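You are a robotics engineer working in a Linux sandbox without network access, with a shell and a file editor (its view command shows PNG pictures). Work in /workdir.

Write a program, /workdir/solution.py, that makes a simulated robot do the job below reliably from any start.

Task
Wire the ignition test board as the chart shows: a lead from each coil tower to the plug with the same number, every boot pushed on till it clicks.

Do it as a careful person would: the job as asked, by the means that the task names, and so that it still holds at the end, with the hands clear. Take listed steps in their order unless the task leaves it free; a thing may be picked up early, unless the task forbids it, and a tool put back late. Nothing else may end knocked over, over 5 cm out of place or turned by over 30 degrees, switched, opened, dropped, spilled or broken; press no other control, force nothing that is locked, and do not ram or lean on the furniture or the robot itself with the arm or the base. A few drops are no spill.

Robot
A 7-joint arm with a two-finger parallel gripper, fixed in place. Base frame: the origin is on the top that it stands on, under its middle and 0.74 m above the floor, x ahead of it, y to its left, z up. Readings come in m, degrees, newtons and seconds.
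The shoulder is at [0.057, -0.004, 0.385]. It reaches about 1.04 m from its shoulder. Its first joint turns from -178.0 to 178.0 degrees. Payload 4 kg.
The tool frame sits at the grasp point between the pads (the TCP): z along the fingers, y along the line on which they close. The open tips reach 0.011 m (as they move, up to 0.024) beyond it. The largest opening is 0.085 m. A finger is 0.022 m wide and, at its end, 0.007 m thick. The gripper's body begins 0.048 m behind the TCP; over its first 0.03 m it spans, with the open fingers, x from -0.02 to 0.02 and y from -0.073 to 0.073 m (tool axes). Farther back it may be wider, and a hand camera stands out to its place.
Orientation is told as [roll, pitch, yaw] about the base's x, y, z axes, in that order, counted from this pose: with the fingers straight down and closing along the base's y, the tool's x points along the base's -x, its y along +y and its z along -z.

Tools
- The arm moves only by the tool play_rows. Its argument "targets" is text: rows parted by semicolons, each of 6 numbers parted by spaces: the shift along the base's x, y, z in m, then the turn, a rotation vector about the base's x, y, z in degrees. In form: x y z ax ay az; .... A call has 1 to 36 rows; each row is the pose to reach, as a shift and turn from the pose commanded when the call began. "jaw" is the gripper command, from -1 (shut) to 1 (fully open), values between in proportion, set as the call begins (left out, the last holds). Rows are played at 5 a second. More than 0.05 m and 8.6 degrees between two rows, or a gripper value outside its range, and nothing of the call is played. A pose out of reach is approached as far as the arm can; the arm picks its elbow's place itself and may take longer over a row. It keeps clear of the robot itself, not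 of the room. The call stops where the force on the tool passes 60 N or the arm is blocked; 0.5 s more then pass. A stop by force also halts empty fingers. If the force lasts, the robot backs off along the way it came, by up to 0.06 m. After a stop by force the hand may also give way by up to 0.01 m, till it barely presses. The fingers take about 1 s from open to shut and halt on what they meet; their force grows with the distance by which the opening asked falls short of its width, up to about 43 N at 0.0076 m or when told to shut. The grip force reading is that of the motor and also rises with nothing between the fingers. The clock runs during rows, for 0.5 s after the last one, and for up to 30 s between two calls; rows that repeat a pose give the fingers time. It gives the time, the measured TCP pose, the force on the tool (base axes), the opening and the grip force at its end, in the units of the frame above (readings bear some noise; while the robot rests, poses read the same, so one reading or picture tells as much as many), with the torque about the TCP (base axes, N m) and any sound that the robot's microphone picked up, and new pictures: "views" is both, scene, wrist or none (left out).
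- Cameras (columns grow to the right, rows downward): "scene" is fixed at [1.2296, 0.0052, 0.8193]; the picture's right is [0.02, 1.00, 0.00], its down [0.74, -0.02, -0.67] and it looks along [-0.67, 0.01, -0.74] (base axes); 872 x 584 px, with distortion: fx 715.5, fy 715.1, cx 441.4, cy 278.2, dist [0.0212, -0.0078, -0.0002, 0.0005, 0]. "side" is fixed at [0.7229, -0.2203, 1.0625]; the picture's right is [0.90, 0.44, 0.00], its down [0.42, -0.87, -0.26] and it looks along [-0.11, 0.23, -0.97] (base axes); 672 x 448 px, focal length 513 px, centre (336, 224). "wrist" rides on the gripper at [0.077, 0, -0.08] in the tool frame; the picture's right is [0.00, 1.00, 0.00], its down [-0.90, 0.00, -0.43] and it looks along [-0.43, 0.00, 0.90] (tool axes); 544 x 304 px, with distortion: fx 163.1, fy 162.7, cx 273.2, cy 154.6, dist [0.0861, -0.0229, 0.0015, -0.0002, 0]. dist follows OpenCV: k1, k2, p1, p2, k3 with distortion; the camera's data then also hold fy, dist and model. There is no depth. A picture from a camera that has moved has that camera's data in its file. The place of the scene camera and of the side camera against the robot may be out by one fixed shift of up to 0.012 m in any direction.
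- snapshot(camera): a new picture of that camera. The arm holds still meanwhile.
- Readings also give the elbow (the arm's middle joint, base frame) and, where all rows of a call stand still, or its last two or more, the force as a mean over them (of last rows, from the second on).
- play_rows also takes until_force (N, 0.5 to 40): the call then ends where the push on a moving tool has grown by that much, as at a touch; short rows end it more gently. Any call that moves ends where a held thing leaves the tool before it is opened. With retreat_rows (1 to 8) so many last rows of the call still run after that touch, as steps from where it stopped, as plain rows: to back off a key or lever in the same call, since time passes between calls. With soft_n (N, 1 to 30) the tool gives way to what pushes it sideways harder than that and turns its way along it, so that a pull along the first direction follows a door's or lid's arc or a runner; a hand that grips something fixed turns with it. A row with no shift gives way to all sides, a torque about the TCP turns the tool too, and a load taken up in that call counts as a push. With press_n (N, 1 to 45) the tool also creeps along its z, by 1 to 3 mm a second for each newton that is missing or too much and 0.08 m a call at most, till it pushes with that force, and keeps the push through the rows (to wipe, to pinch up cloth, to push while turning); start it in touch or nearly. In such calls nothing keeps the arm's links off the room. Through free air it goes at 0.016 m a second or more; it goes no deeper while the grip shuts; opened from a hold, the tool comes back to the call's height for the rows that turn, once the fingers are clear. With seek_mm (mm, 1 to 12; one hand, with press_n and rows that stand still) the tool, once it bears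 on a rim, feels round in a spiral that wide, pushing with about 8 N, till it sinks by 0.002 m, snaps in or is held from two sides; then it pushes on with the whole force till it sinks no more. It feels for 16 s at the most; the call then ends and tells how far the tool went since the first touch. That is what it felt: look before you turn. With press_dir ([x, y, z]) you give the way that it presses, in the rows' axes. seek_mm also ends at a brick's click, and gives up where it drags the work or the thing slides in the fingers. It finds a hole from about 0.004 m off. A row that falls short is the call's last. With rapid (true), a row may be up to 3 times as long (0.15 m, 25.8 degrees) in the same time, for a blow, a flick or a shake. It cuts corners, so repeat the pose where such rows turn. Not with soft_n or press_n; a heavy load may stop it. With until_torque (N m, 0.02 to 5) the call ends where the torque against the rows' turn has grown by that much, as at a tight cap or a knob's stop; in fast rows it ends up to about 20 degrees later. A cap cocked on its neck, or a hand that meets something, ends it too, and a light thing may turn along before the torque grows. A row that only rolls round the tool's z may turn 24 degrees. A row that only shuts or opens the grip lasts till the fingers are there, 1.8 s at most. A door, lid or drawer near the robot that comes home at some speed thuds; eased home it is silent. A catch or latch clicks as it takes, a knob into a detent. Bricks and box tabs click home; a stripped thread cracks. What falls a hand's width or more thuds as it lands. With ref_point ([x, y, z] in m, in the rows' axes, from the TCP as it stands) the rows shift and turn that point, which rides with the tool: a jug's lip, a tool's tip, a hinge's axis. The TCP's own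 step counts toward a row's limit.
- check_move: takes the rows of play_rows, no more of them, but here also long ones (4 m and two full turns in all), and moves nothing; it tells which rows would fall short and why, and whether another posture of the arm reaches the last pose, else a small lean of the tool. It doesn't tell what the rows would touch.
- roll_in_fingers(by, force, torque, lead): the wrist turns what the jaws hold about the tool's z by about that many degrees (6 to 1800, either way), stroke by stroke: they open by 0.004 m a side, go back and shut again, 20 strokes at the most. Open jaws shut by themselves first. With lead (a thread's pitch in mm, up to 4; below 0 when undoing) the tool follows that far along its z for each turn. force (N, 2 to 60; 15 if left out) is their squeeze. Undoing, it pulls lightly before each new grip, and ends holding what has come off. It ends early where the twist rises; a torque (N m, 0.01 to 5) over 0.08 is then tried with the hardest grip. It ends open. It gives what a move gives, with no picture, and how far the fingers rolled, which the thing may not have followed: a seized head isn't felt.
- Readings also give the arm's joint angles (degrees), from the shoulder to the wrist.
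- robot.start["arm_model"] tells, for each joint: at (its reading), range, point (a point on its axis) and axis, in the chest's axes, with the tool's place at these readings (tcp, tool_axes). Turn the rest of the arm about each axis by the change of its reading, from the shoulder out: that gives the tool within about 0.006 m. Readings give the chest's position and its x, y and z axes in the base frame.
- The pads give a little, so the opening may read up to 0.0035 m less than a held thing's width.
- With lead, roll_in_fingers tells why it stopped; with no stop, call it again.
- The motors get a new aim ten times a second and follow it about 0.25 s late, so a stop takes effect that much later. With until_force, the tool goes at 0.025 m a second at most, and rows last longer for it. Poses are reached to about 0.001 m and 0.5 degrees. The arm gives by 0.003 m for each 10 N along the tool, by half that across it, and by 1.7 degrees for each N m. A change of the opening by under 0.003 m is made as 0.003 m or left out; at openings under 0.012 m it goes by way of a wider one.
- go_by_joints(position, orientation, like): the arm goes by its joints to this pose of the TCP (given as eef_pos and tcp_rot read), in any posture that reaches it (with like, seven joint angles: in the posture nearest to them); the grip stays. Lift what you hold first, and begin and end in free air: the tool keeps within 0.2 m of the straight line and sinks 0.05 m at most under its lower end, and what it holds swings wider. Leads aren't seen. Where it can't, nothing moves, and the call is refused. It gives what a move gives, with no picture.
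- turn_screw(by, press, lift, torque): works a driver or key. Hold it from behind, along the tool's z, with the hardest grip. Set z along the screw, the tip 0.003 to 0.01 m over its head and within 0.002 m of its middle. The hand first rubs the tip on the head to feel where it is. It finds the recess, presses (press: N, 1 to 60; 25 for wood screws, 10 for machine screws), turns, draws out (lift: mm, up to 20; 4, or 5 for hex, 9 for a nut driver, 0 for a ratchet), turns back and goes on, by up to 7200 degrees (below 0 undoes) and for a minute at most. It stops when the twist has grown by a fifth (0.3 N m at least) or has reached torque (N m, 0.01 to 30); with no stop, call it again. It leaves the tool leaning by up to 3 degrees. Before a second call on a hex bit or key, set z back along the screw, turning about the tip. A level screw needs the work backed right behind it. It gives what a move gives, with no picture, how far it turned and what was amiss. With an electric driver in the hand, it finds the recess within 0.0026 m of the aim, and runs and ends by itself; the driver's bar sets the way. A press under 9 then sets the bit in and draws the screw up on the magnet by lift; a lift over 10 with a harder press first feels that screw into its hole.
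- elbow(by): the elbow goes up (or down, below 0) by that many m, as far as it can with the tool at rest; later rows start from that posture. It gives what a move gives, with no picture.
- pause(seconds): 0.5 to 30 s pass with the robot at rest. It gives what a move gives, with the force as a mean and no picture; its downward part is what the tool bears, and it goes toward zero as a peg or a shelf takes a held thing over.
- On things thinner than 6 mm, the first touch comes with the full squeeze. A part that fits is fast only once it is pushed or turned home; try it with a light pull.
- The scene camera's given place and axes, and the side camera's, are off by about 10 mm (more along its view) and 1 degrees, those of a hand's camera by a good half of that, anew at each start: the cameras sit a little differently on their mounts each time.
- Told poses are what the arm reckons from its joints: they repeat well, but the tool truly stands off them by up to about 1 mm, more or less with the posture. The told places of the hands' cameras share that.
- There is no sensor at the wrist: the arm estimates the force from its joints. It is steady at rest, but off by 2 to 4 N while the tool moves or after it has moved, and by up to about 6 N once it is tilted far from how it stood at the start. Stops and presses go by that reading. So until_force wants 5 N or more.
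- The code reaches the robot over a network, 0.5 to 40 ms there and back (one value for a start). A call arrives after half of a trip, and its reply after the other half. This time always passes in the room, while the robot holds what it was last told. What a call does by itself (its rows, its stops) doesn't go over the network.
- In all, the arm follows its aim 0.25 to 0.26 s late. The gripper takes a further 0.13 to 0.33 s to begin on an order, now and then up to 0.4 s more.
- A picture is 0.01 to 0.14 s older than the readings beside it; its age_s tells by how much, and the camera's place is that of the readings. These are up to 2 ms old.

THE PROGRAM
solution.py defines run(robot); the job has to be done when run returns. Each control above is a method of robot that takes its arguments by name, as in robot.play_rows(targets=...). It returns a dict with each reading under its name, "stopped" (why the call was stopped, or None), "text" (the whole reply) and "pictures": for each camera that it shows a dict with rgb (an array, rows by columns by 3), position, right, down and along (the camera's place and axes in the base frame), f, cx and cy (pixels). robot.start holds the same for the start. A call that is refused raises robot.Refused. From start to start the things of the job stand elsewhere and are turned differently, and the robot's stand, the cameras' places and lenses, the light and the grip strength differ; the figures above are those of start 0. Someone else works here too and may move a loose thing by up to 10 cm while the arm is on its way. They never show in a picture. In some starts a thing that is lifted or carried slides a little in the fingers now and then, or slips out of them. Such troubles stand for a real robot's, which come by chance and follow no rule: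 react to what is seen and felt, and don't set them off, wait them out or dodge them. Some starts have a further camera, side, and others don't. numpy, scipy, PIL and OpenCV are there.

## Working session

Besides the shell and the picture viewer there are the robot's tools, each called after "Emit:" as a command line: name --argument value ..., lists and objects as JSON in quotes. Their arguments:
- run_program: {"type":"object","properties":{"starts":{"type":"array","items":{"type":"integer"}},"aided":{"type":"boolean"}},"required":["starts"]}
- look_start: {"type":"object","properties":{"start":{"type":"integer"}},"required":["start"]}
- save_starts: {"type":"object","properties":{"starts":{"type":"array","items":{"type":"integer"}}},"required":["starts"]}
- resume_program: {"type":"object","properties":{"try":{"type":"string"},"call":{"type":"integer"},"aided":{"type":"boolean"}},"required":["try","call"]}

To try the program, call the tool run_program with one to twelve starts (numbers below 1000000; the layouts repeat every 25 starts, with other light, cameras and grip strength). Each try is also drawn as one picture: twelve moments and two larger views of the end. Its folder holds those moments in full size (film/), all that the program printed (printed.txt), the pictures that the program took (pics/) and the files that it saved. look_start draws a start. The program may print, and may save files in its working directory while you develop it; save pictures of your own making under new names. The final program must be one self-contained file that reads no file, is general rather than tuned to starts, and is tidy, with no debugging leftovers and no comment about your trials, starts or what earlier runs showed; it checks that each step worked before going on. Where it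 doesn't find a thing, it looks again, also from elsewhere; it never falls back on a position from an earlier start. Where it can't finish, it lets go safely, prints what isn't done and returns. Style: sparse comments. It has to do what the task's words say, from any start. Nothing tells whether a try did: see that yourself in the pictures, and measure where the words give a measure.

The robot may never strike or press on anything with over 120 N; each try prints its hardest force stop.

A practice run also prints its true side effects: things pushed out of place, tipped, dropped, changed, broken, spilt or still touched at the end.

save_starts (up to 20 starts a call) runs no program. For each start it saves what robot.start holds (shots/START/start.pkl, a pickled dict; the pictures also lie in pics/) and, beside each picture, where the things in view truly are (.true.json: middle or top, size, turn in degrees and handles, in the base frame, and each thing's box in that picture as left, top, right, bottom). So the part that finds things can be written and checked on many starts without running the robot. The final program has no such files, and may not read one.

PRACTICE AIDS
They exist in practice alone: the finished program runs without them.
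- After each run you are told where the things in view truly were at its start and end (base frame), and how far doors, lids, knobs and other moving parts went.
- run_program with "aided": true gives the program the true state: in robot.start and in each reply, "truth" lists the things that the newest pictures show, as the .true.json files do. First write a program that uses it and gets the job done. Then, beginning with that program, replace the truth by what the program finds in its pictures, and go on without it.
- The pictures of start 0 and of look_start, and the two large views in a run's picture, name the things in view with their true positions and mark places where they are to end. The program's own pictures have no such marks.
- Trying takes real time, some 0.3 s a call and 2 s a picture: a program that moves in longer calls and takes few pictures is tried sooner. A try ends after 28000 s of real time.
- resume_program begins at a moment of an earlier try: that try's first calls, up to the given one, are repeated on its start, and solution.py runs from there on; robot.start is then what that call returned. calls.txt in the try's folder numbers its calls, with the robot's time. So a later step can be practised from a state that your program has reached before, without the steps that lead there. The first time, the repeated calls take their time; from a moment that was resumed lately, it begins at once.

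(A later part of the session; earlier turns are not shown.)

```bash
cd /workdir && cat src/1_geom.py src/2_arm.py
```

```text
"""Wires the ignition test board: grey boots on the coil towers, black boots on the plugs."""
import copy
import itertools
from collections import namedtuple

import cv2
import numpy as np
from scipy import ndimage
from scipy.optimize import least_squares, minimize
from scipy.spatial import cKDTree
from scipy.spatial.transform import Rotation

UP = np.array([0.0, 0.0, 1.0])
TOOL_DOWN = np.diag([-1.0, 1.0, -1.0])

# Board frame: origin on the bench under the coil's middle, x along the rail, y toward the chart.
TOWERS = np.array([[x, y, 0.078] for y in (0.0285, -0.0285) for x in (-0.03, 0.03)])
PLUGS = np.array([[x, -0.1186, 0.079] for x in (-0.105, -0.035, 0.035, 0.105)])
BRASS = np.vstack([TOWERS, [0.1241, -0.002, 0.0235]])
PLATE = (-0.17, 0.17, -0.167, 0.073, 0.007)
RAIL = (-0.1336, 0.1336, -0.152, -0.1025, 0.03)
COIL = (-0.073, 0.073, -0.052, 0.052, 0.05)
COIL_EARS = (-0.087, 0.087, -0.014, 0.014, 0.042)
BLOCK = (0.104, 0.144, -0.0215, 0.018, 0.0195)
STRAP = (0.118, 0.13, -0.1025, -0.0215, 0.01)
CHART_HALF_WIDTH, CHART_DEPTH, CHART_HEIGHT, CHART_LEAN = 0.21, 0.193, 0.265, np.radians(27)


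class Unfinished(Exception):
    """The job cannot be carried on."""


def unit(v):
    v = np.asarray(v, float)
    return v / np.maximum(np.linalg.norm(v, axis=-1, keepdims=True), 1e-12)


def dot(a, b):
    return np.sum(a * b, axis=-1)


def norm(v):
    return np.linalg.norm(v, axis=-1)


def level(v):
    return unit(v * [1, 1, 0])


def over(value):
    return np.maximum(value, 0)


def ramp(value, low, high):
    return np.clip((value - low) / (high - low), 0, 1)


def turn(rotvec):
    rotvec = np.asarray(rotvec, float)
    return Rotation.from_rotvec(rotvec.reshape(-1, 3)).as_matrix().reshape(rotvec.shape + (3,))


def rotvec_of(R):
    return Rotation.from_matrix(R.reshape(-1, 3, 3)).as_rotvec().reshape(R.shape[:-1])


def transposed(R):
    return np.swapaxes(R, -1, -2)


def apply(R, v):
    return (R @ np.asarray(v, float)[..., None])[..., 0]


def frame(z, x):
    z, x = np.broadcast_arrays(unit(z), x)
    x = unit(x - z * dot(z, x)[..., None])
    return np.stack([x, np.cross(z, x), z], axis=-1)


def heading(angle):
    angle = np.asarray(angle, float)
    return np.stack([np.cos(angle), np.sin(angle), np.zeros_like(angle)], axis=-1)


def grid(*axes):
    return np.stack(np.meshgrid(*axes, indexing="ij"), axis=-1).reshape(-1, len(axes))


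def sample(image, uv):
    """Bilinear values of an image at any array of pixel positions."""
    flat = np.asarray(uv, np.float32).reshape(-1, 2)
    padded = np.pad(flat, ((0, -len(flat) % 1024 or 1024), (0, 0))).reshape(-1, 1024, 2)
    out = cv2.remap(image, padded, None, cv2.INTER_LINEAR, borderMode=cv2.BORDER_REPLICATE)
    return out.reshape((-1,) + image.shape[2:])[:len(flat)].reshape(uv.shape[:-1] + image.shape[2:])


class Place:
    """A frame on the bench top."""

    def __init__(self, x, y, yaw):
        self.pose = np.array([x, y, yaw], float)
        self.origin = np.array([x, y, 0.0])
        self.yaw = yaw
        self.R = turn(UP * yaw)

    def to_base(self, points):
        return np.asarray(points, float) @ self.R.T + self.origin

    def to_local(self, points):
        return (np.asarray(points, float) - self.origin) @ self.R


class View:
    """A picture with its camera, optionally corrected for the camera's mounting error."""

    def __init__(self, picture, error=np.zeros(6)):
        self.picture = picture
        self.rgb = picture["rgb"]
        told = frame(picture["along"], np.asarray(picture["right"], float))
        self.position = picture["position"] + told @ error[:3]
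        self.R = told @ turn(error[3:])
        self.focal = np.array([picture["f"], picture.get("fy", picture["f"])])
        self.centre = np.array([picture["cx"], picture["cy"]])
        self.dist = np.asarray(picture.get("dist", np.zeros(5)), float)
        self.size = np.array(self.rgb.shape[1::-1])

    def project(self, points):
        """Pixel positions, and whether each lies in the picture."""
        local = (points - self.position) @ self.R
        depth = np.maximum(local[..., 2], 1e-3)
        x, y = local[..., 0] / depth, local[..., 1] / depth
        r2 = x * x + y * y
        ahead = (local[..., 2] > 0.02) & (r2 < 3.2)
        r2 = np.minimum(r2, 3.2)
        k1, k2, p1, p2, k3 = self.dist
        gain = 1 + r2 * (k1 + r2 * (k2 + r2 * k3))
        u = x * gain + 2 * p1 * x * y + p2 * (r2 + 2 * x * x)
        v = y * gain + 2 * p2 * x * y + p1 * (r2 + 2 * y * y)
        uv = np.clip(np.stack([u, v], axis=-1) * self.focal + self.centre, -5000, 5000)
        return uv, ahead & np.all((uv > 1) & (uv < self.size - 2), axis=-1)

    def sees(self, points):
        return self.project(points)

    def rays(self, uv):
        K = np.array([[self.focal[0], 0, self.centre[0]], [0, self.focal[1], self.centre[1]], [0, 0, 1]])
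        flat = np.asarray(uv, float).reshape(-1, 1, 2)
        xy = cv2.undistortPointsIter(flat, K, self.dist, None, None, (3, 30, 1e-6)).reshape(-1, 2)
        return np.column_stack([xy, np.ones(len(xy))]) @ self.R.T

    def on_level(self, uv, z):
        rays = self.rays(uv)
        return self.position + rays * (z - self.position[2]) / np.minimum(rays[:, 2:], -1e-3)

    def log_colour(self, blur):
        return np.log(cv2.GaussianBlur(self.rgb.astype(np.float32), (0, 0), blur) + 10)
CAMERA_AT = np.array([0.077, 0.0, -0.08])
CAMERA_AXES = np.column_stack([[0, 1, 0], unit([-0.9028, 0, -0.43]), unit([-0.43, 0, 0.9028])])
PAD_HALF_WIDTH = 0.011
FULL_OPENING = 0.085


def tip_reach(opening):
    return np.sqrt(0.0575 ** 2 - (opening / 2 - 0.0057) ** 2) - 0.033


def hand_spheres(opening):
    """Spheres (x, y, z, radius) in the tool frame that cover the hand and wrist."""
    side, tip = opening / 2, tip_reach(opening)
    joint = tip - 0.0445
    crank = np.array([0.058 + 0.1 * side, -0.062 - 0.5 * side])
    knuckle = np.array([side + 0.025, joint - 0.007])
    finger = [(x, side + 0.0035, tip - back, 0.0042) for x in (-0.008, 0.008) for back in (0.003, 0.012, 0.022, 0.032)]
    finger += [(0, side + 0.0035, tip - 0.003, 0.0042), (0, side + 0.009, tip - 0.027, 0.008),
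               (0, *(crank + knuckle) / 2, 0.012), (0, *crank, 0.013), (0, 0.04, -0.08, 0.016)]
    for x in (-1, 1):
        finger += [(0.01 * x, side + 0.011, joint, 0.01), (0.005 * x, *knuckle, 0.01),
                   (0.012 * x, 0.7 * side + 0.01, 0.7 * joint - 0.023, 0.009)]
    finger = np.array(finger)
    body = [(0, y, -0.066, 0.02) for y in (-0.018, 0, 0.018)]
    body += [(0, 0, -0.103, 0.04), (0, 0, -0.135, 0.042), (-0.041, 0, -0.087, 0.025), (-0.041, 0, -0.11, 0.025),
             (0.08, 0, -0.088, 0.022), (0.055, 0, -0.108, 0.014), (0.058, 0.023, -0.155, 0.027),
             (0.058, -0.023, -0.155, 0.027)]
    body += [(0, 0, z, 0.048) for z in (-0.175, -0.22, -0.265, -0.309)]
    return np.vstack([finger, finger * [1, -1, 1, 1], body])


def spheres_at(spheres, position, R):
    return spheres[:, :3] @ transposed(R) + position[..., None, :]


def zyz(R):
    return np.stack([np.arctan2(R[..., 1, 2], R[..., 0, 2]), np.arccos(np.clip(R[..., 2, 2], -1, 1)),
                     np.arctan2(R[..., 2, 1], -R[..., 2, 0])], axis=-1)


def flipped(angles):
    """The other set of z-y-z angles for the same turn."""
    return (angles * [1, -1, 1] + [0, np.pi, 0]) % (2 * np.pi) - np.pi


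class Kinematics:
    LINK_RADIUS = 0.05

    def __init__(self, start):
        model = start["arm_model"]
        axes, origin = np.array(start["chest axes"]).T, np.array(start["chest position"])
        self.at = np.radians(model["at"])
        self.low, self.high = np.radians(model["range"]).T
        self.points = np.array(model["point"]) @ axes.T + origin
        self.axes = unit(np.array(model["axis"]) @ axes.T)
        self.tcp = axes @ model["tcp"] + origin
        self.tool = frame(axes @ model["tool_axes"][2], axes @ model["tool_axes"][0])
        self.cross = np.array([np.cross(np.eye(3), axis) for axis in self.axes])
        tcp, self.tool_at_zero, points, _ = self.forward(np.zeros(7))
        self.shoulder = np.r_[points[0, :2], points[1, 2]]
        self.upper, self.lower, self.hand = np.diff([points[1, 2], points[3, 2], points[5, 2], tcp[2]])

    def forward(self, q):
        """Tool position and axes, and each joint's point and axis."""
        angle = (q - self.at)[..., None, None]
        steps = np.eye(3) + np.sin(angle) * self.cross + (1 - np.cos(angle)) * (self.cross @ self.cross)
        R, shift = np.broadcast_to(np.eye(3), q.shape[:-1] + (3, 3)), 0
        points, axes = [], []
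        for i in range(7):
            points.append(R @ self.points[i] + shift)
            axes.append(R @ self.axes[i])
            R = R @ steps[..., i, :, :]
            shift = points[-1] - R @ self.points[i]
        return R @ self.tcp + shift, R @ self.tool, np.stack(points, -2), np.stack(axes, -2)

    def follow(self, q, position, R, rounds=3):
        """The postures nearest to q that reach the poses, and what is left of the error."""
        for step in range(rounds + 1):
            tcp, tool, points, axes = self.forward(q)
            error = np.concatenate([position - tcp, 0.3 * rotvec_of(R @ transposed(tool))], -1)
            if step == rounds:
                return q, norm(error)
            J = np.concatenate([np.cross(axes, tcp[..., None, :] - points), 0.3 * axes], -1)
            J_inverse = J @ np.linalg.inv(transposed(J) @ J + 1e-4 * np.eye(6))
            inward = 0.15 * (np.maximum(self.low + 0.2 - q, 0) - np.maximum(q - self.high + 0.2, 0))
            change = inward + apply(J_inverse, error - apply(transposed(J), inward))
            change /= np.maximum(1, np.abs(change).max(-1, keepdims=True) / 0.25)
            q = np.clip(q + change, self.low + 0.02, self.high - 0.02)

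    def postures(self, position, R):
        """Postures for each pose over a range of elbow places, with their strain; infinite where out of reach."""
        swing = np.radians([0, -12, 12, -25, 25, -40, 40, -55, 55])
        reach = position - self.hand * R[..., 2] - self.shoulder
        length = norm(reach)
        a, b = self.upper, self.lower
        bend = np.arccos(np.clip((length ** 2 - a * a - b * b) / (2 * a * b), -1, 1))
        lean = np.arccos(reach[..., 2] / length) - np.arctan2(b * np.sin(bend), a + b * np.cos(bend))
        sideways = np.array([0.0, 1.0, 0.0])
        upper = turn(np.arctan2(reach[..., 1], reach[..., 0])[..., None] * UP) @ turn(lean[..., None] * sideways)
        upper = turn(swing[:, None] * unit(reach)[..., None, :]) @ upper[..., None, :, :]
        lower = upper @ turn(bend[..., None] * sideways)[..., None, :, :]
        shoulder = zyz(upper)
        shoulder = np.where(np.abs(shoulder[..., 2:]) > 2.0, flipped(shoulder), shoulder)
        wrist = zyz(transposed(lower) @ (R @ self.tool_at_zero.T)[..., None, :, :])
        wrist = np.where((np.abs(wrist[..., :1]) > 1.7) & (wrist[..., 1:2] < 0.45), flipped(wrist), wrist)
        bends = np.broadcast_to(bend[..., None, None], shoulder.shape[:-1] + (1,))
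        q = np.concatenate([shoulder * [1, 1, -1], bends, wrist * [-1, 1, -1]], -1)
        return q, self.strain(q) + 0.4 * swing ** 2

    def strain(self, q):
        """Grows toward the joint limits, the stretched arm and the straight wrist."""
        room = np.minimum(q - self.low, self.high - q)
        room[..., 3::2] = np.minimum(q[..., 3::2] - [0.2, -0.65], room[..., 3::2])
        cost = (np.maximum(0.45 - room, 0) ** 2).sum(-1) * 6 + 0.1 * q[..., 2] ** 2 + 0.03 * q[..., 4] ** 2
        cost += 0.7 * ramp(q[..., 5], 0.5, 0.1)
        return np.where(room.min(-1) > 0.06, cost, np.inf)

    def link_points(self, q):
        points = self.forward(q)[2]
        share = np.array([0.0, 0.2, 0.4, 0.6, 0.8])[:, None]
        elbow = points[..., 3:4, :]
        return np.concatenate([elbow + share * (points[..., 5:6, :] - elbow),
                               elbow + share[1:3] * (points[..., 1:2, :] - elbow)], -2)


def straight(poses, step=0.03, angle=6.0):
    """Positions and axes in even steps through the given poses, without the first."""
    positions, axes = [], []
    for (p0, R0), (p1, R1) in zip(poses, poses[1:]):
        rotvec = rotvec_of(R1 @ R0.T)
        count = int(max(1, np.ceil(norm(p1 - p0) / step), np.ceil(np.degrees(norm(rotvec)) / angle)))
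        share = np.arange(1, count + 1)[:, None] / count
        positions.append(p0 + share * (p1 - p0))
        axes.append(turn(share * rotvec) @ R0)
    return np.concatenate(positions), np.concatenate(axes)


class Arm:
    """Moves the robot, keeps track of the commanded pose and counts the sounds."""

    def __init__(self, robot):
        self.robot = robot
        self.kin = Kinematics(robot.start)
        self.clicks = self.pops = 0
        self.note(robot.start)

    def note(self, reply):
        self.position = np.array(reply["eef_pos"])
        self.R = Rotation.from_euler("xyz", reply["tcp_rot"], degrees=True).as_matrix() @ TOOL_DOWN
        self.aim = self.position, self.R
        self.q = np.radians(reply["joint angles"])
        self.force = np.array(reply["contact_force"])
        self.opening = reply["grip_width"]
        self.stopped = bool(reply.get("stopped"))
        heard = " ".join(line for line in reply["text"].splitlines() if line.startswith("heard"))
        self.clicks += "snap" in heard or "click" in heard
        self.pops += "pop" in heard

    def play(self, positions, axes, **options):
        """Plays the poses as rows; False where the arm was stopped or fell short."""
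        for first in range(0, len(positions), 36):
            p, R = positions[first:first + 36], axes[first:first + 36]
            rows = np.hstack([p - self.aim[0], np.degrees(rotvec_of(R @ self.aim[1].T))])
            targets = ";".join(" ".join(f"{v:.5f}" for v in row) for row in rows)
            try:
                reply = self.robot.play_rows(targets=targets, **options)
            except self.robot.Refused:
                return False
            self.note(reply)
            if self.stopped or "out of reach" in reply["text"]:
                return False
            if norm(self.force) > 10 and "press_n" not in options:
                self.aim = p[-1], R[-1]
        return True

    def move(self, position, R=None, step=0.03, angle=6.0, **options):
        return self.play(*straight([self.aim, (position, self.aim[1] if R is None else R)], step, angle), **options)

    def stand(self, rows, **options):
        self.play(np.tile(self.aim[0], (rows, 1)), np.tile(self.aim[1], (rows, 1, 1)), **options)

    def set_opening(self, opening):
        self.stand(6, jaw=float(np.clip(2 * opening / FULL_OPENING - 1, -1, 1)))

    def take_posture(self, goal):
        """Goes by the joints to a posture with about the present tool pose, in steps that keep the tool near it."""
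        position, R = self.kin.forward(goal)[:2]
        angles = Rotation.from_matrix(R @ TOOL_DOWN).as_euler("xyz", degrees=True)
        for q in np.linspace(self.q, goal, 2 + int(np.abs(goal - self.q).max() / 0.4))[1:]:
            like = np.degrees(self.kin.follow(q, position, R)[0])
            try:
                self.note(self.robot.go_by_joints(position=position.tolist(), orientation=angles.tolist(),
                                                  like=like.tolist()))
            except self.robot.Refused:
                return False
            if self.stopped:
                return False
        return True

    def follow(self, way, step, angle):
        """Follows a line of postures; True if to its end, and the part of it that was covered."""
        fine = np.concatenate([np.linspace(a, b, 8, endpoint=False) for a, b in zip(way, way[1:])] + [way[-1:]])
        positions, axes = self.kin.forward(fine)[:2]
        effort = np.maximum(norm(np.diff(positions, axis=0)) / step,
                            np.degrees(norm(rotvec_of(axes[1:] @ transposed(axes[:-1])))) / angle)
        effort = np.r_[0, np.cumsum(effort)] / 0.85
        marks = np.searchsorted(effort, np.linspace(0, effort[-1], int(effort[-1]) + 2) - 1e-9)
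        way, positions, axes = fine[marks], positions[marks], axes[marks]
        done, last, pops = 0, len(way) - 1, self.pops
        while done < last:
            part = np.array_split(np.arange(done + 1, last + 1), (last - done) // 15 + 1)[0]
            moved = self.play(*straight([self.aim, *zip(positions[part], axes[part])], 0.048, 8.4))
            miss = norm(positions[part] - self.position) + 0.2 * norm(rotvec_of(axes[part] @ self.R.T))
            done = part[-1] if moved else part[miss.argmin()]
            if self.stopped or norm(self.force) > 14 or self.pops > pops or miss.min() > 0.06:
                return False, way[:done + 1]
            drifted = np.abs(self.q - way[done]).max() > 0.3
            if (drifted or not moved) and not self.take_posture(way[done]):
                return False, way[:done + 1]
        return True, way

    def run(self, way, step=0.045, angle=8.0):
        """Follows a line of postures, and goes back to its beginning where it cannot get through."""
        through, covered = self.follow(way, step, angle)
        if not through:
            self.follow(covered[::-1], 0.03, 6.0)
        return through

    def snapshot(self, camera):
        return self.robot.snapshot(camera=camera)["pictures"][camera]
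```

```bash
cd /workdir && cat src/7_job.py
```

```text
OVER_BOARD = (-0.17, 0.17, -0.17, 0.08, 0.33)
HELD_WIDTH = {"grey": (0.012, 0.025), "black": (0.01, 0.022), "cable": (0.0012, 0.009)}


class Job:
    def __init__(self, robot):
        self.arm = Arm(robot)
        self.kin = self.arm.kin
        self.random = np.random.default_rng(1)
        self.world = self.error = None
        self.seats = {}
        self.setbacks = self.moves = self.pops = 0

    def noise(self):
        """A random cost that makes each new attempt differ from the last."""
        return self.random.random() * min(0.6 * self.setbacks, 2.5)

    def travel(self, goals):
        """Takes the empty hand to the first of some postures that has an easy way, else to the easiest."""
        arm, best = self.arm, (np.inf, None)
        for goal in goals:
            best = cheapest([best, free_way(self.world, arm, goal)])
            if best[0] < 1.5:
                break
        if best[1] is not None:
            return arm.run(best[1])
        if arm.position[2] < 0.3:
            arm.move(arm.position + 0.04 * UP - 0.02 * arm.R[:, 2], None, 0.005, until_force=12)
        return False

    def pictures(self, centre, radius, distance, facing=UP, rolled=0.0, keep_out=None):
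        """Yields hand camera pictures of a patch of the bench, each from another side."""
        arm, earlier = self.arm, []
        for _ in range(14):
            goals = viewpoints(self.world, arm, self.random, (centre, radius, distance, facing), earlier, rolled, keep_out)
            if self.travel(itertools.islice(goals, 0, 16, 4)):
                if arm.opening < FULL_OPENING - 0.004:
                    arm.set_opening(FULL_OPENING)
                earlier.append(View(arm.snapshot("wrist")))
                yield earlier[-1].picture

    def sights(self, count, *patch, **options):
        pictures = itertools.islice(self.pictures(*patch, **options), count)
        return [Sight(p, self.error, self.world.board) for p in pictures]

    def look(self, count, *patch, **options):
        sights = self.sights(count, *patch, **options)
        if len(sights) < 3:
            return
        seated = self.world.seated
        for key, boot in list(seated.items()):
            if boot.looks_off(sights) and boot.looks_off(self.sights(5, boot.middle, 0.03, 0.2)):
                del seated[key]
        self.world.update(sights)

    def survey(self, *sides):
        """Looks over the robot's side of the board (1), the board itself (0) or its far side (-1)."""
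        board, near = self.world.board, self.world.near
        for side in sides:
            if side:
                self.look(6, board.to_base([0, -0.07, 0]) + 0.32 * side * near, 0.16, 0.27)
            else:
                self.pops = self.arm.pops
                self.look(6, board.to_base([0, -0.05, 0.13]), 0.15, 0.27, keep_out=OVER_BOARD)

    def look_closer(self, boot, count, *patch):
        """The same boot after a closer look; None where it is no longer there."""
        self.look(count, *patch)
        same = [b for b in self.world.loose if b.kind == boot.kind and norm(b.middle - boot.middle) < 0.02]
        return same[0] if same else None

    def rough_boards(self):
        """Yields where the board seems to be, looking for it from several places."""
        arm, under = self.arm, self.arm.position * [1, 1, 0]
        for share, height in ((1, 0.37), (0.75, 0.5), (1, 0.56)):
            arm.move(share * under + height * UP, jaw=1.0)
            yield from filter(None, (find_board(View(arm.snapshot(camera))) for camera in ("scene", "wrist")))

    def measure_board(self):
        """Finds the board's place and the hand camera's error; returns the pictures that it took."""
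        for rough in self.rough_boards():
            self.world, pictures = World(rough, self.kin.shoulder), []
            for picture in self.pictures(rough.to_base([0.03, -0.03, 0.05]), 0.11, 0.21, UP, 2.5):
                pictures.append(picture)
                result = len(pictures) >= 6 and calibrate(pictures, rough)
                if result:
                    self.error, self.world.board = result
                    return pictures
        raise Unfinished("the board was not found")

    def find_the_board(self):
        pictures, board = self.measure_board(), self.world.board
        sights = [Sight(p, self.error, board) for p in pictures]
        towers, _ = read_numbers([(s, board) for s in sights], TOWERS * [1.97, 1, 0] + [0, 0.001, 0.05], True)
        plugs, _ = read_numbers([(s, board) for s in sights], PLUGS * [1, 0, 0] + [0, -0.1415, 0.03], False)
        for kind, numbers, tips in (("grey", towers, TOWERS), ("black", plugs, PLUGS)):
            for number, tip in zip(numbers, tips):
                self.seats[kind, number] = board.to_base(tip) - SEAT_DEPTH[kind] * UP
        facing = board.R @ unit([0, -1, 1.2])
        self.world.chart = find_chart(self.sights(2, board.to_base([0, 0.15, 0.1]), 0.14, 0.32, facing), board)[0]

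    def holds(self, kind):
        return HELD_WIDTH[kind][0] < self.arm.opening < HELD_WIDTH[kind][1]

    def take(self, grasp, kind, boot):
        """Grasps a boot or its cable, unless it has been moved, and lifts it a little."""
        arm, position, R = self.arm, grasp.position, grasp.R
        arm.set_opening(grasp.opening)
        if not self.travel([grasp.approach]):
            return False
        sights = 6 * [Sight(arm.snapshot("wrist"), self.error, self.world.board, arm.opening)]
        if kind != "cable" and boot.shown(sights) > 3 and boot.evidence(sights) < 0.3:
            return False
        arm.move(position - 0.02 * R[:, 2], R, 0.015)
        arm.move(position + (0.0015 if kind == "cable" else 0) * R[:, 2], R, 0.005, until_force=12)
        arm.set_opening(0)
        if self.holds(kind):
            arm.move(position + LIFT * UP, R, 0.015)
        if not self.holds(kind):
            self.let_go(grasp.opening)
        return self.holds(kind)

    def carry(self, plan, kind, boot):
        """Takes a boot or its cable along a planned way; what doesn't get there is put back."""
        if not self.take(plan.grasp, kind, boot):
            return False
        self.world = self.world.lifted(boot)
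        if self.arm.run(plan.way, 0.03, 6) and self.holds(kind):
            return True
        self.put_back(plan.grasp, kind)
        return False

    def put_back(self, grasp, kind):
        arm = self.arm
        if self.holds(kind):
            there = norm(arm.position - grasp.position) < LIFT + 0.03
            arm.move(grasp.position + 0.003 * UP if there else arm.position * [1, 1, 0], None, 0.005, until_force=10)
        self.let_go(grasp.opening)

    def let_go(self, opening):
        """Opens the fingers and draws them straight back, as far as there is room."""
        arm, z = self.arm, self.arm.R[:, 2]
        arm.move(arm.position, arm.R)
        arm.set_opening(opening)
        for back in (RETREAT, 0.1):
            stations = arm.position - np.linspace(APPROACH, back, 3)[:, None] * z
            if along(self.world, self.kin, arm.q, stations, arm.R, hand_spheres(opening), 0.012)[1] < 1.5:
                break
        else:
            back = APPROACH
        arm.move(arm.position - back * z, None, 0.015)

    def push_on(self, grip, seat, yaw):
        """Feels for the socket and pushes the boot on; True once it has clicked."""
        arm, clicks = self.arm, self.arm.clicks
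        # The hand gives way under the push, so it starts a little steeper.
        position, R = grip.leaning(*grip.upright(seat + (SEAT_DEPTH[grip.kind] + 0.006) * UP, yaw), 2.5)
        for shift in (0, 0.007, -0.007):
            start = position + shift * level(R[:, 2])
            arm.move(start + 0.02 * UP, R, 0.015)
            if not self.holds(grip.kind):
                break
            arm.move(start, R, 0.005, until_force=12)
            arm.stand(3, press_n=26, press_dir=[0, 0, -1], seek_mm=7)
            for lean in (4, 4, 4, -16, -4):
                if arm.clicks > clicks or arm.position[2] > position[2] - 0.012:
                    break
                arm.move(*grip.leaning(arm.position, arm.R, lean), 0.003, 2.0)
                arm.move(arm.position - 0.03 * UP, None, 0.003, until_force=32)
            if arm.clicks > clicks:
                return True
            arm.move(arm.position * [1, 1, 0] + (position[2] + 0.02) * UP, None, 0.005)
        return False

    def fit(self, boot, key, plan, anchor):
        """Takes a boot to its tower or plug and pushes it on."""
        seat, choice = self.seats[key], plan.choice
        done = self.carry(plan, boot.kind, boot)
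        if done and not self.push_on(choice.grip, seat, choice.yaw):
            self.arm.follow(plan.way[::-1], 0.03, 6)
            self.put_back(plan.grasp, boot.kind)
            done = False
        if not done:
            self.survey(1, 0)
            return False
        self.let_go(2 * boot.radius + 0.012)
        other_end = choice.spot if anchor is None else anchor
        self.world.seated[key] = Boot(boot.kind, seat, -UP)
        self.world.expect_arch(self.world.seated[key].tail, other_end)
        self.look(6, (seat + other_end) / 2 * [1, 1, 0] + 0.13 * UP, 0.15, 0.27, keep_out=OVER_BOARD)
        return True

    def lay(self, plan, boot):
        """Moves a lead by its cable."""
        laid = plan is not NO_PLAN and self.carry(plan, "cable", boot)
        if laid:
            self.moves += 1
            self.let_go(0.025)
        return laid

    def fetch(self, boots, curl):
        """Lays one of these leads on the robot's side, curling the given way."""
        world = self.world
        boot = min(boots, key=lambda b: 3 * world.covered(b) + 3 * (b not in world.partner) + (b.kind == "black")
                   + 3 * norm(b.middle - world.board.origin) + self.noise())
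        side = -1 if world.is_far(boot) else 1
        boot = self.look_closer(boot, 5, world.lines[boot].mean(0), 0.12, 0.19)
        laid = False
        if boot:
            plan = plan_fetch(self.world, self.kin, boot, curl, self.noise)
            whole = plan.cost < 12 + 4 * self.moves + 2 * self.setbacks
            laid = self.lay(plan if whole else plan_drag(self.world, self.kin, boot, self.noise), boot)
            side = 1 if laid and whole else side
        self.survey(side)
        return laid

    def start_lead(self, number):
        """Fits the grey boot of the lead that lies best, or else lays a lead where and how it is needed."""
        world, seat = self.world, self.seats["grey", number]
        near = [b for b in world.loose if not world.is_far(b)]
        ideal, curl = best_curl(world, self.kin, seat)
        if not near:
            self.survey(*((-1,) if self.setbacks < 2 else (1, 0, -1)))
            return bool(self.world.loose) and self.fetch(self.world.loose, curl)
        options = [(choice.cost + 3 * world.covered(boot), boot) for boot in near if boot.kind == "grey"
                   for choice in fitting_choices(world, self.kin, boot, seat, None, self.noise)[:1]]
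        cost, boot = cheapest(options, (np.inf, None))
        bearable = ideal + 5 + 3 * (len(near) > 2) + 3 * self.moves + self.setbacks
        if cost < bearable:
            boot = self.look_closer(boot, 4, boot.middle, 0.06, 0.17)
            if boot is None:
                self.survey(1)
                return False
            plan = plan_fitting(self.world, self.kin, boot, seat, None, self.noise)
            if plan.cost < bearable + 5:
                return self.fit(boot, ("grey", number), plan, None)
        near = [b for b in self.world.loose if not world.is_far(b)]
        return bool(near) and self.fetch(near, curl)

    def free_end(self, fixed):
        """The loose boot that belongs to a fitted one."""
        world = self.world
        if world.partner.get(fixed) in world.loose:
            return world.partner[fixed]
        spare = [b for b in world.loose if b.kind != fixed.kind and b not in world.partner
                 and norm(b.tail - fixed.tail) < TETHER and world.lines[b][:, 2].max() > 0.1]
        return spare[0] if len(spare) == 1 else None

    def finish_lead(self, fixed, key):
        """Fits the other boot of a half fitted lead, or else moves it to where it can be taken."""
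        boot = self.free_end(fixed)
        self.look(*((4, boot.middle, 0.06, 0.17) if boot else (6, self.world.lines[fixed][-1], 0.12, 0.22)))
        if fixed not in self.world.seated.values():
            return False
        boot = self.free_end(fixed)
        if boot:
            plan = plan_fitting(self.world, self.kin, boot, self.seats[key], fixed.tail, self.noise)
            if plan.cost < 12 + 3 * self.moves + 2 * self.setbacks:
                return self.fit(boot, key, plan, fixed.tail)
        shifted = (boot or self.setbacks > 0) and self.lay(plan_shift(self.world, self.kin, fixed, self.noise), fixed)
        self.survey(0, 1)
        return shifted

    def open_numbers(self):
        """The leads still to do, in the order of their plugs from the far side on."""
        order = sorted(DIGITS, key=lambda n: self.seats["black", n] @ self.world.near)
        return [n for n in order if any((kind, n) not in self.world.seated for kind in OTHER)]

    def next_step(self):
        seated, numbers = self.world.seated, self.open_numbers()
        begun = [(kind, n) for kind, n in seated if n in numbers]
        if not begun:
            return self.start_lead(numbers[0])
        kind, number = begun[self.setbacks // 2 % len(begun)]
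        return self.finish_lead(seated[kind, number], (OTHER[kind], number))

    def wire(self):
        self.find_the_board()
        self.survey(1)
        for _ in range(45):
            count = len(self.world.seated)
            self.setbacks += not self.next_step()
            if len(self.world.seated) > count:
                self.setbacks = self.moves = 0
            if self.arm.pops > self.pops:
                self.survey(0)
            if not self.open_numbers() or self.setbacks + self.moves > 10:
                break
        if self.open_numbers():
            raise Unfinished(f"leads {sorted(self.open_numbers())} are not wired")


def run(robot):
    job = Job(robot)
    try:
        job.wire()
        print("All four leads are on and have clicked.")
    except Unfinished as reason:
        print(f"Not done: {reason}.")
```

```bash
cd /workdir && cat src/6_plan.py
```

```text
SEAT_DEPTH = {"grey": 0.0175, "black": 0.033}
GRIP_PLACES = {"grey": (0.016, 0.021), "black": (0.024, 0.034, 0.044)}
GRIP_SLANTS = [(np.radians(slant), side) for side, slants in ((1, (15, 25, 35, 45, 52)), (-1, (5, 15, 25)))
               for slant in slants]
CABLE_SLANTS = [(side * np.radians(slant), side) for side in (1, -1) for slant in (-20, 0, 20, 35, 48, 60)]
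APPROACH, RETREAT, HOVER, LIFT = 0.06, 0.14, 0.05, 0.07
# The black boot of a lead that hangs from its upright grey boot is this far aside and below.
HANG_ASIDE, HANG_DROP = 0.1, 0.25
TETHER = 0.36

Grasp = namedtuple("Grasp", "position R opening approach lifted")
Choice = namedtuple("Choice", "cost grasp grip yaw hovering spot")
Plan = namedtuple("Plan", "cost grasp way choice")
NO_PLAN = Plan(np.inf, None, None, None)


def cheapest(options, default=None):
    return min(options, key=lambda option: option[0], default=default)


def hand_axes(axis, outward, slant, side):
    """Tool axes for a hold across an axis from one side of it; side 1 has the camera toward the axis' head."""
    cos, sin = np.cos(slant)[..., None], np.sin(slant)[..., None]
    return frame(sin * axis - cos * outward, np.asarray(side)[..., None] * (cos * axis + sin * outward))


def curl_of(line):
    """1 where a line turns to the left, seen from above, and -1 where it turns to the right."""
    steps = np.diff(line, axis=0)
    return np.sign(np.cross(steps[:-1], steps[1:])[:, 2].sum() + 1e-12)


class Grip:
    """Where a boot sits in the tool frame, and the side to which its cable bends."""

    def __init__(self, boot, curl, position, R):
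        self.kind = boot.kind
        self.mouth, self.tail, self.axis = (boot.mouth - position) @ R, (boot.tail - position) @ R, boot.axis @ R
        self.bend = curl * unit(np.cross(boot.axis, UP)) @ R

    def spheres(self):
        line = self.mouth - np.arange(0.008, BOOT_LENGTH[self.kind], 0.012)[:, None] * self.axis
        return np.vstack([hand_spheres(2 * BOOT_RADIUS[self.kind]),
                          np.column_stack([line, np.full(len(line), BOOT_RADIUS[self.kind])])])

    def upright(self, mouth, yaw):
        """The tool poses that hold the boot upright with its mouth at a point."""
        R = frame(-UP, heading(yaw)) @ frame(self.axis, np.array([0.0, 1.0, 0.0])).T
        return mouth - R @ self.mouth, R

    def leaning(self, position, R, degrees):
        """The pose turned about the boot's mouth so that the hand points more steeply down."""
        leaned = turn(np.radians(degrees) * unit(np.cross(UP, R[:, 2]))) @ R
        return position + (R - leaned) @ self.mouth, leaned

    def hanging(self, R):
        """The side on which the rest of the lead hangs from the upright boot."""
        return level(level(R @ self.bend) + 0.27 * level(R[..., 2]))

    def setting_down(self, R, spot):
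        """The tool position at which the hanging lead's free boot stands on a spot."""
        return spot - HANG_ASIDE * self.hanging(R) + (HANG_DROP - 0.03) * UP - R @ self.mouth

    def winding(self, position, R, anchor):
        """How far the hand is on the side of the boot to which the cable runs to its fixed end."""
        axis, z = R @ self.axis, R[..., 2]
        outward, halfway = unit(dot(z, axis)[..., None] * axis - z), unit(axis - UP)
        side = outward - 2 * dot(outward, halfway)[..., None] * halfway
        return over(dot(side, level(anchor - position)) - 0.15)


def reaching(world, kin, position, R, shifts):
    """For each pose its best postures after some shifts, and its worst strain over them."""
    q, strain = kin.postures(position, R)
    q, strain = q[np.arange(len(q)), strain.argmin(1)], np.where(np.isfinite(strain.min(1)), 0, np.inf)
    postures = []
    for shift in shifts:
        moved, error = kin.follow(q, position + shift, R, 6)
        clear = world.gaps(kin.link_points(moved), kin.LINK_RADIUS).min(-1) > 0.04
        strain = np.maximum(strain, np.where(clear & (error < 0.001), kin.strain(moved), np.inf))
        postures.append(moved)
    return postures, strain


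def crowding(world, spheres, position, R, shifts, least):
    """The cost of the hand's nearness to other things, over a few shifts of each pose."""
    points = np.stack([spheres_at(spheres, position + shift, R) for shift in shifts], 1)
    gap = world.gaps(points, spheres[:, 3])
    body = gap[..., spheres[:, 2] < -0.015].min((1, 2))
    cost = np.where(gap.min((1, 2)) > least, 100 * over(0.013 - body), np.inf)
    return cost + 10 * brushing(points, spheres[:, 3], world.cable, 0.004).sum(1)


def insertions(world, kin, grip, seat):
    """The ways to push a held boot onto its seat: their costs, turns about the vertical and hovering postures."""
    yaws = np.radians(np.arange(0, 360, 12))
    position, R = grip.upright(seat, yaws)
    shifts = [-back * R[..., 2] for back in (0, 0.025, APPROACH)] + [0.02 * UP, HOVER * UP]
    cost = crowding(world, hand_spheres(2 * BOOT_RADIUS[grip.kind] + 0.01), position, R, shifts, 0.001)
    free = np.isfinite(cost)
    postures, strain = reaching(world, kin, position[free], R[free], [HOVER * UP, shifts[2][free], -0.005 * UP])
    good = np.isfinite(strain)
    return (cost[free] + strain)[good], yaws[free][good], postures[0][good]


def find_grasps(world, kin, centres, axes, radius, slants):
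    """The grasps of a round part at some places and slants: each with its cost, and the place and slant it uses."""
    rolls = np.radians(np.arange(0, 360, 12))
    place, shape, roll = grid(range(len(centres)), range(len(slants)), range(len(rolls))).T
    slant, side = np.array(slants)[shape].T
    R = hand_axes(axes[place], apply(frame(axes, UP + 1e-3 * world.back)[place], heading(rolls[roll])), slant, side)
    openings = 2 * radius + np.array([0.016, 0.009])
    shut, opened = hand_spheres(2 * radius), [hand_spheres(opening) for opening in openings]
    tips = np.vstack([s[s[:, 2] > 0.015] for s in (shut, opened[0])])
    depth = np.full(len(R), 0.014)
    for _ in range(5):
        position = centres[place] - depth[:, None] * R[..., 2]
        depth += over(0.0012 - world.gaps(spheres_at(tips, position, R), tips[:, 3]).min(1))
    bite = (tip_reach(2 * radius) - depth) * np.cos(slant) + PAD_HALF_WIDTH * np.abs(np.sin(slant))
    bite -= 0.0048 if radius > CABLE_RADIUS else 0
    keep = np.flatnonzero((bite > 0) & (R[:, 2, 2] < 0.1))
    position, R = (centres[place] - depth[:, None] * R[..., 2])[keep], R[keep]
    costs = []
    for opening, spheres in zip(openings, opened):
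        cost = crowding(world, spheres, position, R, [-back * R[..., 2] for back in (0, 0.02, APPROACH)], 0.0005)
        fingers = np.vstack([s[s[:, 2] > -0.015] for s in (spheres, shut)])
        caught = brushing(spheres_at(fingers, position, R), fingers[:, 3], world.cable, 0.001)
        costs.append(cost + 90 * caught + 70 * (openings[0] - opening))
    cost = np.min(costs, axis=0) + 350 * over(0.0045 - bite[keep])
    cost += 0.3 * crowding(world, shut, position, R, [share * LIFT * UP for share in (0, 0.5, 1)], 0.0005)
    free = np.flatnonzero(np.isfinite(cost))
    (approach, lifted, _), strain = reaching(world, kin, position[free], R[free],
                                             [-APPROACH * R[free][..., 2], LIFT * UP, 0 * UP])
    opening = openings[np.argmin(costs, axis=0)]
    return [(cost[i] + strain[k], Grasp(position[i], R[i], opening[i], approach[k], lifted[k]), place[keep[i]], shape[keep[i]])
            for k, i in enumerate(free) if np.isfinite(strain[k])]


def landings(world, seat):
    """Open spots on the robot's side for the free boot of a lead that is fixed at this seat, and their costs."""
    angle, length = grid(np.radians(np.arange(0, 360, 10)), np.arange(0.2, 0.31, 0.02)).T
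    spots = seat * [1, 1, 0] + length[:, None] * heading(angle)
    body = spots[:, None] - np.array([0.02, 0.07])[:, None] * heading(angle)[:, None]
    cost = 0.6 * world.ground_cost(body).sum(1) + 120 * (length - 0.25) ** 2
    cost += 25 * over(0.14 - (spots - world.board.origin) @ world.near)
    cost += 25 * brushing(body[:, 1:] + np.array([0.08, 0.14, 0.2])[:, None] * UP, 0.03, world.arches, 0.02)
    best = np.argsort(cost)[:min(40, np.isfinite(cost).sum())]
    return spots[best], cost[best]


def landing_costs(kin, grip, yaws, seat, spots, costs):
    """For each turn of the hand and each spot, the cost of leaving the free boot there."""
    R, toward = grip.upright(seat, yaws)[1], level(spots - seat)
    agrees = grip.hanging(R) @ toward.T
    wrist = grip.setting_down(R[:, None], spots) - kin.hand * R[:, None, :, 2] - kin.shoulder
    folded = 0.32 - np.minimum(norm(wrist), norm(wrist + 0.12 * UP))
    costs = np.where(folded < 0.04, costs + 30 * over(folded), np.inf)
    return costs + 2 * (1 - agrees) + 8 * over(0.7 - agrees) + 6 * over(-level(R[..., 2]) @ toward.T - 0.35)


def fitting_choices(world, kin, boot, seat, anchor, noise):
    """The likeliest grasps and insertions for a boot; anchor is the tail of the lead's other boot if that is on."""
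    line = world.lines[boot]
    places = np.array(GRIP_PLACES[boot.kind])[:, None]
    grasps = find_grasps(world.without(line[:3], [boot]), kin, boot.mouth - places * boot.axis,
                         np.tile(boot.axis, (len(places), 1)), boot.radius, GRIP_SLANTS)
    rest = world.lifted(boot)
    spots, spot_costs = landings(rest, seat)
    choices, best, known = [], np.inf, {}
    for cost, grasp, *kind in sorted(grasps, key=lambda option: option[0]):
        if cost > best + 1:
            break
        grip = Grip(boot, curl_of(line), grasp.position, grasp.R)
        if tuple(kind) not in known:
            known[tuple(kind)] = insertions(rest, kin, grip, seat)
        costs, yaws, hovering = known[tuple(kind)]
        costs = (cost + noise() + costs + 0.2 * norm(grasp.lifted - hovering))[:, None]
        if anchor is None:
            costs = costs + landing_costs(kin, grip, yaws, seat, spots, spot_costs)
        else:
            costs += 8 * (grip.winding(*grasp[:2], anchor) + grip.winding(*grip.upright(seat, yaws), anchor))[:, None]
        for i in np.argsort(costs.min(1))[:4] if costs.size else ():
            spot = spots[costs[i].argmin()] if anchor is None else None
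            choices.append(Choice(costs[i].min(), grasp, grip, yaws[i], hovering[i], spot))
            best = min(best, choices[-1].cost)
    return sorted((choice for choice in choices if np.isfinite(choice.cost)), key=lambda choice: choice.cost)


def hanging_hazard(world, length):
    """The cost of dragging a hanging lead over the bench or through what stands on it, or of holding it past the edge."""
    def hazard(places, axes):
        column = places[..., None, :] - np.linspace(0.3, 1, 5)[:, None] * length * UP
        cost = 3 * brushing(column, 0.045, world.arches, 0.02).sum(1)
        cost += 3 * over(0.04 - blocks_distance(world.board.to_local(column[..., -1, :]) - 0.03 * UP)).sum(1)
        cost += over(0.08 - world.room_distance(column)).sum((1, 2)) + over(axes[..., 2, 2] + 0.2).sum(1)
        cost += 2 * over(-0.16 - world.board.to_local(places)[..., 1]).sum(1)
        return cost + 50 * (norm(np.diff(places[..., :2], axis=1)) * over(length + 0.06 - places[:, 1:, 2])).sum(1)

    return hazard


def tether_hazard(world, anchor, length, grip=None):
    """The cost of pulling a cable taut, of dragging it through the arches and of winding it round the hand."""
    def hazard(places, axes):
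        ends = places + axes @ grip.tail if grip else places
        stretch = norm(ends - anchor)
        cost = 25 * over(stretch - np.maximum(length, stretch[:, :1])).sum(1)
        share = np.linspace(0.25, 0.85, 5)[:, None]
        line = anchor + share * (ends[..., None, :] - anchor) + 0.07 * np.sin(np.pi * share) * UP
        cost += 1.5 * (brushing(line, 0.0, world.arches, 0.02) * ramp(ends[..., 2], 0.4, 0.15)).sum(1)
        return cost + 0.6 * grip.winding(ends, axes, anchor).sum(1) if grip else cost

    return hazard


def first_carry(world, kin, choice, seat):
    """Lets the lead hang over its spot, sets its free boot down there and goes on to the tower."""
    grip, spheres = choice.grip, choice.grip.spheres()
    R = grip.upright(seat, choice.yaw)[1]
    low = grip.setting_down(R, choice.spot)
    q = kin.follow(choice.hovering, low, R, 12)[0]
    rising, cost = along(world, kin, q, low + np.linspace(0, 0.12, 4)[:, None] * UP, R, spheres, 0.01)
    if not np.isfinite(cost):
        return np.inf, None
    before, lifting = best_way(world, kin, choice.grasp.lifted, rising[-1], spheres, (0.3, 0.38, 0.46),
                               hanging_hazard(world, HANG_DROP))
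    after, onward = best_way(world, kin, rising[0], choice.hovering, spheres, (0, 0.2, 0.26),
                             tether_hazard(world, choice.spot + 0.07 * UP, TETHER - 0.05))
    if lifting is None or onward is None:
        return np.inf, None
    return cost + 0.5 * (before + after), np.vstack([lifting, rising[-2:0:-1], onward])


def second_carry(world, kin, choice, anchor):
    cost, way = best_way(world, kin, choice.grasp.lifted, choice.hovering, choice.grip.spheres(),
                         (0.17, 0.22, 0.27, 0.32, 0.37), tether_hazard(world, anchor, TETHER, choice.grip))
    return 0.5 * cost, way


def plan_fitting(world, kin, boot, seat, anchor, noise):
    """The best whole plan for taking a boot to its seat, out of a few unlike choices."""
    rest, best, tried = world.lifted(boot), NO_PLAN, []
    for choice in fitting_choices(world, kin, boot, seat, anchor, noise):
        if choice.cost > best.cost - 1.5 or len(tried) >= (8 if best is NO_PLAN else 5):
            break
        postures = np.r_[choice.grasp.lifted, choice.hovering]
        if all(norm(postures - other) > 0.55 for other in tried):
            tried.append(postures)
            cost, way = first_carry(rest, kin, choice, seat) if anchor is None else second_carry(rest, kin, choice, anchor)
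            best = cheapest([best, Plan(choice.cost + cost, choice.grasp, way, choice)])
    return best


def best_curl(world, kin, seat):
    """The cost of seating the grey boot of a lead that lies well, and the way that such a lead has to curl."""
    spots, spot_costs = landings(world, seat)
    boot = Boot("grey", GRIP_PLACES["grey"][1] * world.near, world.near)
    options = [(np.inf, 1)]
    for slant, side in GRIP_SLANTS:
        R = hand_axes(boot.axis, UP, slant, side)
        grips = {curl: Grip(boot, curl, -0.016 * R[:, 2], R) for curl in (1, -1)}
        costs, yaws, _ = insertions(world, kin, grips[1], seat)
        options += [((costs[:, None] + landing_costs(kin, grip, yaws, seat, spots, spot_costs)).min(initial=np.inf), curl)
                    for curl, grip in grips.items()]
    return cheapest(options)


def cable_grasps(world, kin, boot, wanted, leeway, noise):
    """A few unlike grasps of a cable near a wanted distance from its boot: cost, grasp, distance and way along it."""
    line = world.lines[boot]
    lengths = np.r_[0, np.cumsum(norm(np.diff(line, axis=0)))]
    seen = world.cable.query(line)[0] < 0.004
    places = np.array([i for i in range(3, len(line) - 3, 1 + int(leeway / 0.08))
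                       if seen[i - 1:i + 2].all() and abs(lengths[i] - wanted) < leeway])
    if len(places) == 0:
        return []
    centres = np.array([world.cloud[norm(world.cloud - line[i]) < 0.0075].mean(0) for i in places])
    costs = 1.5 * np.abs(lengths[places] - wanted) / leeway + 400 * over(-centres[:, 2])
    costs += 6 * over(-0.2 - world.board.to_local(centres)[:, 1])
    centres[:, 2] = np.maximum(centres[:, 2], CABLE_RADIUS + 0.0005)
    axes = unit(line[places + 2] - line[places - 2])
    options = [(cost + costs[i] + 3 * abs(grasp.R[2, 1]) + noise(), grasp, lengths[places[i]], axes[i])
               for cost, grasp, i, _ in find_grasps(world.without(line), kin, centres, axes, CABLE_RADIUS, CABLE_SLANTS)]
    kept = []
    for option in sorted(options, key=lambda option: option[0]):
        if len(kept) < 4 and all(norm(option[1].lifted - other[1].lifted) > 0.5 for other in kept):
            kept.append(option)
    return kept


def plan_laying(world, kin, grasp, stations, R, costs, heights, hazard):
    """Out of some rows of positions that lay a held cable down, the best one with the way to its beginning."""
    spheres = hand_spheres(0.025)
    (q,), strain = reaching(world, kin, stations[-1], R, [0 * UP])
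    costs = costs + strain + 0.2 * norm(q - grasp.lifted)
    best = np.argsort(costs)[:min(60, np.isfinite(costs).sum())]
    rising, cost = along(world, kin, q[best], stations[::-1, best], R[best], spheres, 0.004)
    cost += costs[best] - strain[best]
    plans = [NO_PLAN]
    for i in np.argsort(cost)[:min(3, np.isfinite(cost).sum())]:
        extra, way = best_way(world, kin, grasp.lifted, rising[i, -1], spheres, heights, hazard)
        if way is not None:
            plans.append(Plan(cost[i] + 0.5 * extra, grasp, np.vstack([way, rising[i, -2::-1]]), None))
    return cheapest(plans)


def lying_places(world, kin, grey_leg, black_leg):
    """Places on the robot's side for a folded lead: its bend, the way from its boots to there, and the costs."""
    x, y, angle = grid(np.arange(0.18, 0.51, 0.03), np.arange(-0.19, 0.1, 0.03), np.radians(np.arange(0, 360, 15))).T
    bends, ways = world.board.origin + x[:, None] * world.near + y[:, None] * world.back, heading(angle)
    lengths = np.linspace(0, max(grey_leg, black_leg), 8)[:, None]
    sides = np.array([-1, 1])[:, None, None] * (0.035 + 0.12 * lengths) * np.cross(UP, ways)[:, None, None]
    body = bends[:, None, None] + sides - lengths * ways[:, None, None]
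    local = world.board.to_local(body)
    grey = bends - (grey_leg - 0.02) * ways
    cost = world.ground_cost(grey[:, None] + sides[:, :, -1]).mean(1) + 5 * over(-0.13 - local[..., 1]).sum((1, 2))
    cost += 8 * over(0.03 - world.boot_distance(body + 0.01 * UP)).sum((1, 2))
    cost += 6 * brushing(body, 0.015, world.cable, 0).sum(1) + 4 * over(0.04 - blocks_distance(local)).sum((1, 2))
    fits = (blocks_distance(local) > 0.01) & (world.room_distance(body + 0.07 * UP) > 0.03) & (local[..., 1] > -0.21)
    cost[~(fits & (np.abs(local[..., 0]) < 0.55)).all((1, 2))] = np.inf
    best = np.argsort(cost)[:min(200, np.isfinite(cost).sum())]
    bends, ways, grey, cost = bends[best], ways[best], grey[best], cost[best]
    for slant in np.radians([35, 48]):
        R = hand_axes(-ways, UP, slant, 1)
        position = grey + 0.011 * UP - 0.017 * R[..., 2]
        strain = reaching(world, kin, position, R, [0 * UP, LIFT * UP])[1]
        strain += crowding(world, hand_spheres(0.04), position, R, [0.01 * UP, LIFT * UP, -APPROACH * R[..., 2]], 0)
        cost += 0.6 * np.minimum(strain, 4)
    return bends, ways, cost


def plan_fetch(world, kin, boot, curl, noise):
    """Takes a lead by its middle and lays it on the robot's side, curling the given way from its grey boot."""
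    rest, best = world.lifted(boot), NO_PLAN
    for cost, grasp, held, axis in cable_grasps(world, kin, boot, CABLE_LENGTH / 2, 0.06, noise):
        if cost > best.cost - 3:
            break
        if boot.kind == "black":
            held, axis = CABLE_LENGTH - held, -axis
        legs = held + BOOT_LENGTH["grey"] - 0.025, CABLE_LENGTH - held + BOOT_LENGTH["black"] - 0.025
        bends, ways, costs = lying_places(rest, kin, *legs)
        # A lead that is held off its middle hangs askew.
        askew = axis @ level(world.lines[boot][[0, -1]].mean(0) - grasp.position)
        ways = ways @ turn(0.22 * curl * np.tanh(5 * askew) * UP).T
        R = frame(UP, curl * np.cross(UP, ways)) @ frame(UP, axis).T @ grasp.R
        righting = np.cross(UP, R[..., 2])
        R = np.vstack([turn(share * righting) @ R for share in (0, 0.4, 0.8)])
        costs = np.concatenate([costs + 1.5 * share ** 2 * dot(righting, righting) for share in (0, 0.4, 0.8)])
        bends, ways, hang = np.tile(bends, (3, 1)), np.tile(ways, (3, 1)), max(legs)
        curve = np.array([[1.07, 1.22], [1.03, 1.0], [0.8, 0.85], [0.52, 0.62], [0.24, 0.36], [0, 0.13]]) * hang
        stations = bends - curve[:, :1, None] * ways + curve[:, 1:, None] * UP
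        plan = plan_laying(rest, kin, grasp, stations, R, cost + costs, hang + np.array([0.07, 0.16, 0.26, 0.35]),
                           hanging_hazard(rest, hang))
        best = cheapest([best, plan])
    return best


def plan_drag(world, kin, boot, noise):
    """Draws a lead that can't be taken by its middle over the bench, to where it lies in easy reach."""
    rest, best = world.lifted(boot), NO_PLAN
    line = world.lines[boot]
    outline = np.vstack([boot.mouth, line[::3]]) * [1, 1, 0]
    shifts = grid(np.arange(-0.24, 0.25, 0.04), np.arange(-0.24, 0.25, 0.04), [0])
    for cost, grasp, _, _ in cable_grasps(world, kin, boot, 0.15, 0.3, noise):
        shift, angle = grid(range(len(shifts)), np.radians([-30, 0, 30])).T
        low, turns = grasp.position + shifts[shift.astype(int)], turn(angle[:, None] * UP)
        body = low[:, None] + (outline - grasp.position) @ transposed(turns)
        costs = cost + np.minimum(rest.ground_cost(body), 8).mean(1) + angle ** 2 + 3 * norm(low - grasp.position)
        costs += 40 * over(0.06 - norm(low - grasp.position))
        fits = (blocks_distance(rest.board.to_local(body)) > 0.015) & (rest.room_distance(body + 0.03 * UP) > 0.02)
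        costs[~fits.all(1) | ((low - rest.board.origin) @ rest.near * ((boot.middle - rest.board.origin) @ rest.near) < 0)] = np.inf
        stations = low + np.array([LIFT, 0.01])[:, None, None] * UP
        best = cheapest([best, plan_laying(rest, kin, grasp, stations, turns @ grasp.R, costs, (0,), None)])
    return best


def plan_shift(world, kin, fixed, noise):
    """Takes a half fitted lead by its cable and lays its free boot on an open spot, pointing away from the other."""
    rest, best = world.lifted(fixed), NO_PLAN
    spots, spot_costs = landings(rest, fixed.mouth)
    for cost, grasp, held, axis in cable_grasps(world, kin, fixed, CABLE_LENGTH - 0.08, 0.12, noise):
        if cost > best.cost - 3:
            break
        hang = CABLE_LENGTH - held + BOOT_LENGTH[OTHER[fixed.kind]]
        spot, dip, roll = grid(range(len(spots)), np.radians([15, 35, 55]), np.radians([-35, 0, 35])).T
        spot = spot.astype(int)
        outward = level(spots[spot] - fixed.mouth)
        onward = np.cos(dip)[:, None] * outward - np.sin(dip)[:, None] * UP
        R = turn(roll[:, None] * onward) @ frame(onward, UP) @ frame(axis, -grasp.R[:, 2]).T
        R = R @ grasp.R
        low = spots[spot] - 0.85 * hang * unit(onward - 0.4 * UP)
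        stations = low + np.array([0.1, 0.05, 0])[:, None, None] * UP
        costs = cost + spot_costs[spot] + roll ** 2 + 40 * over(norm(stations[0] - fixed.tail) - 0.8 * held)
        hanging, tether = hanging_hazard(rest, hang), tether_hazard(rest, fixed.tail, 0.8 * held)
        plan = plan_laying(rest, kin, grasp, stations, R, costs, hang + np.array([0.04, 0.1, 0.16]),
                           lambda *way: hanging(*way) + tether(*way))
        best = cheapest([best, plan])
    return best
```

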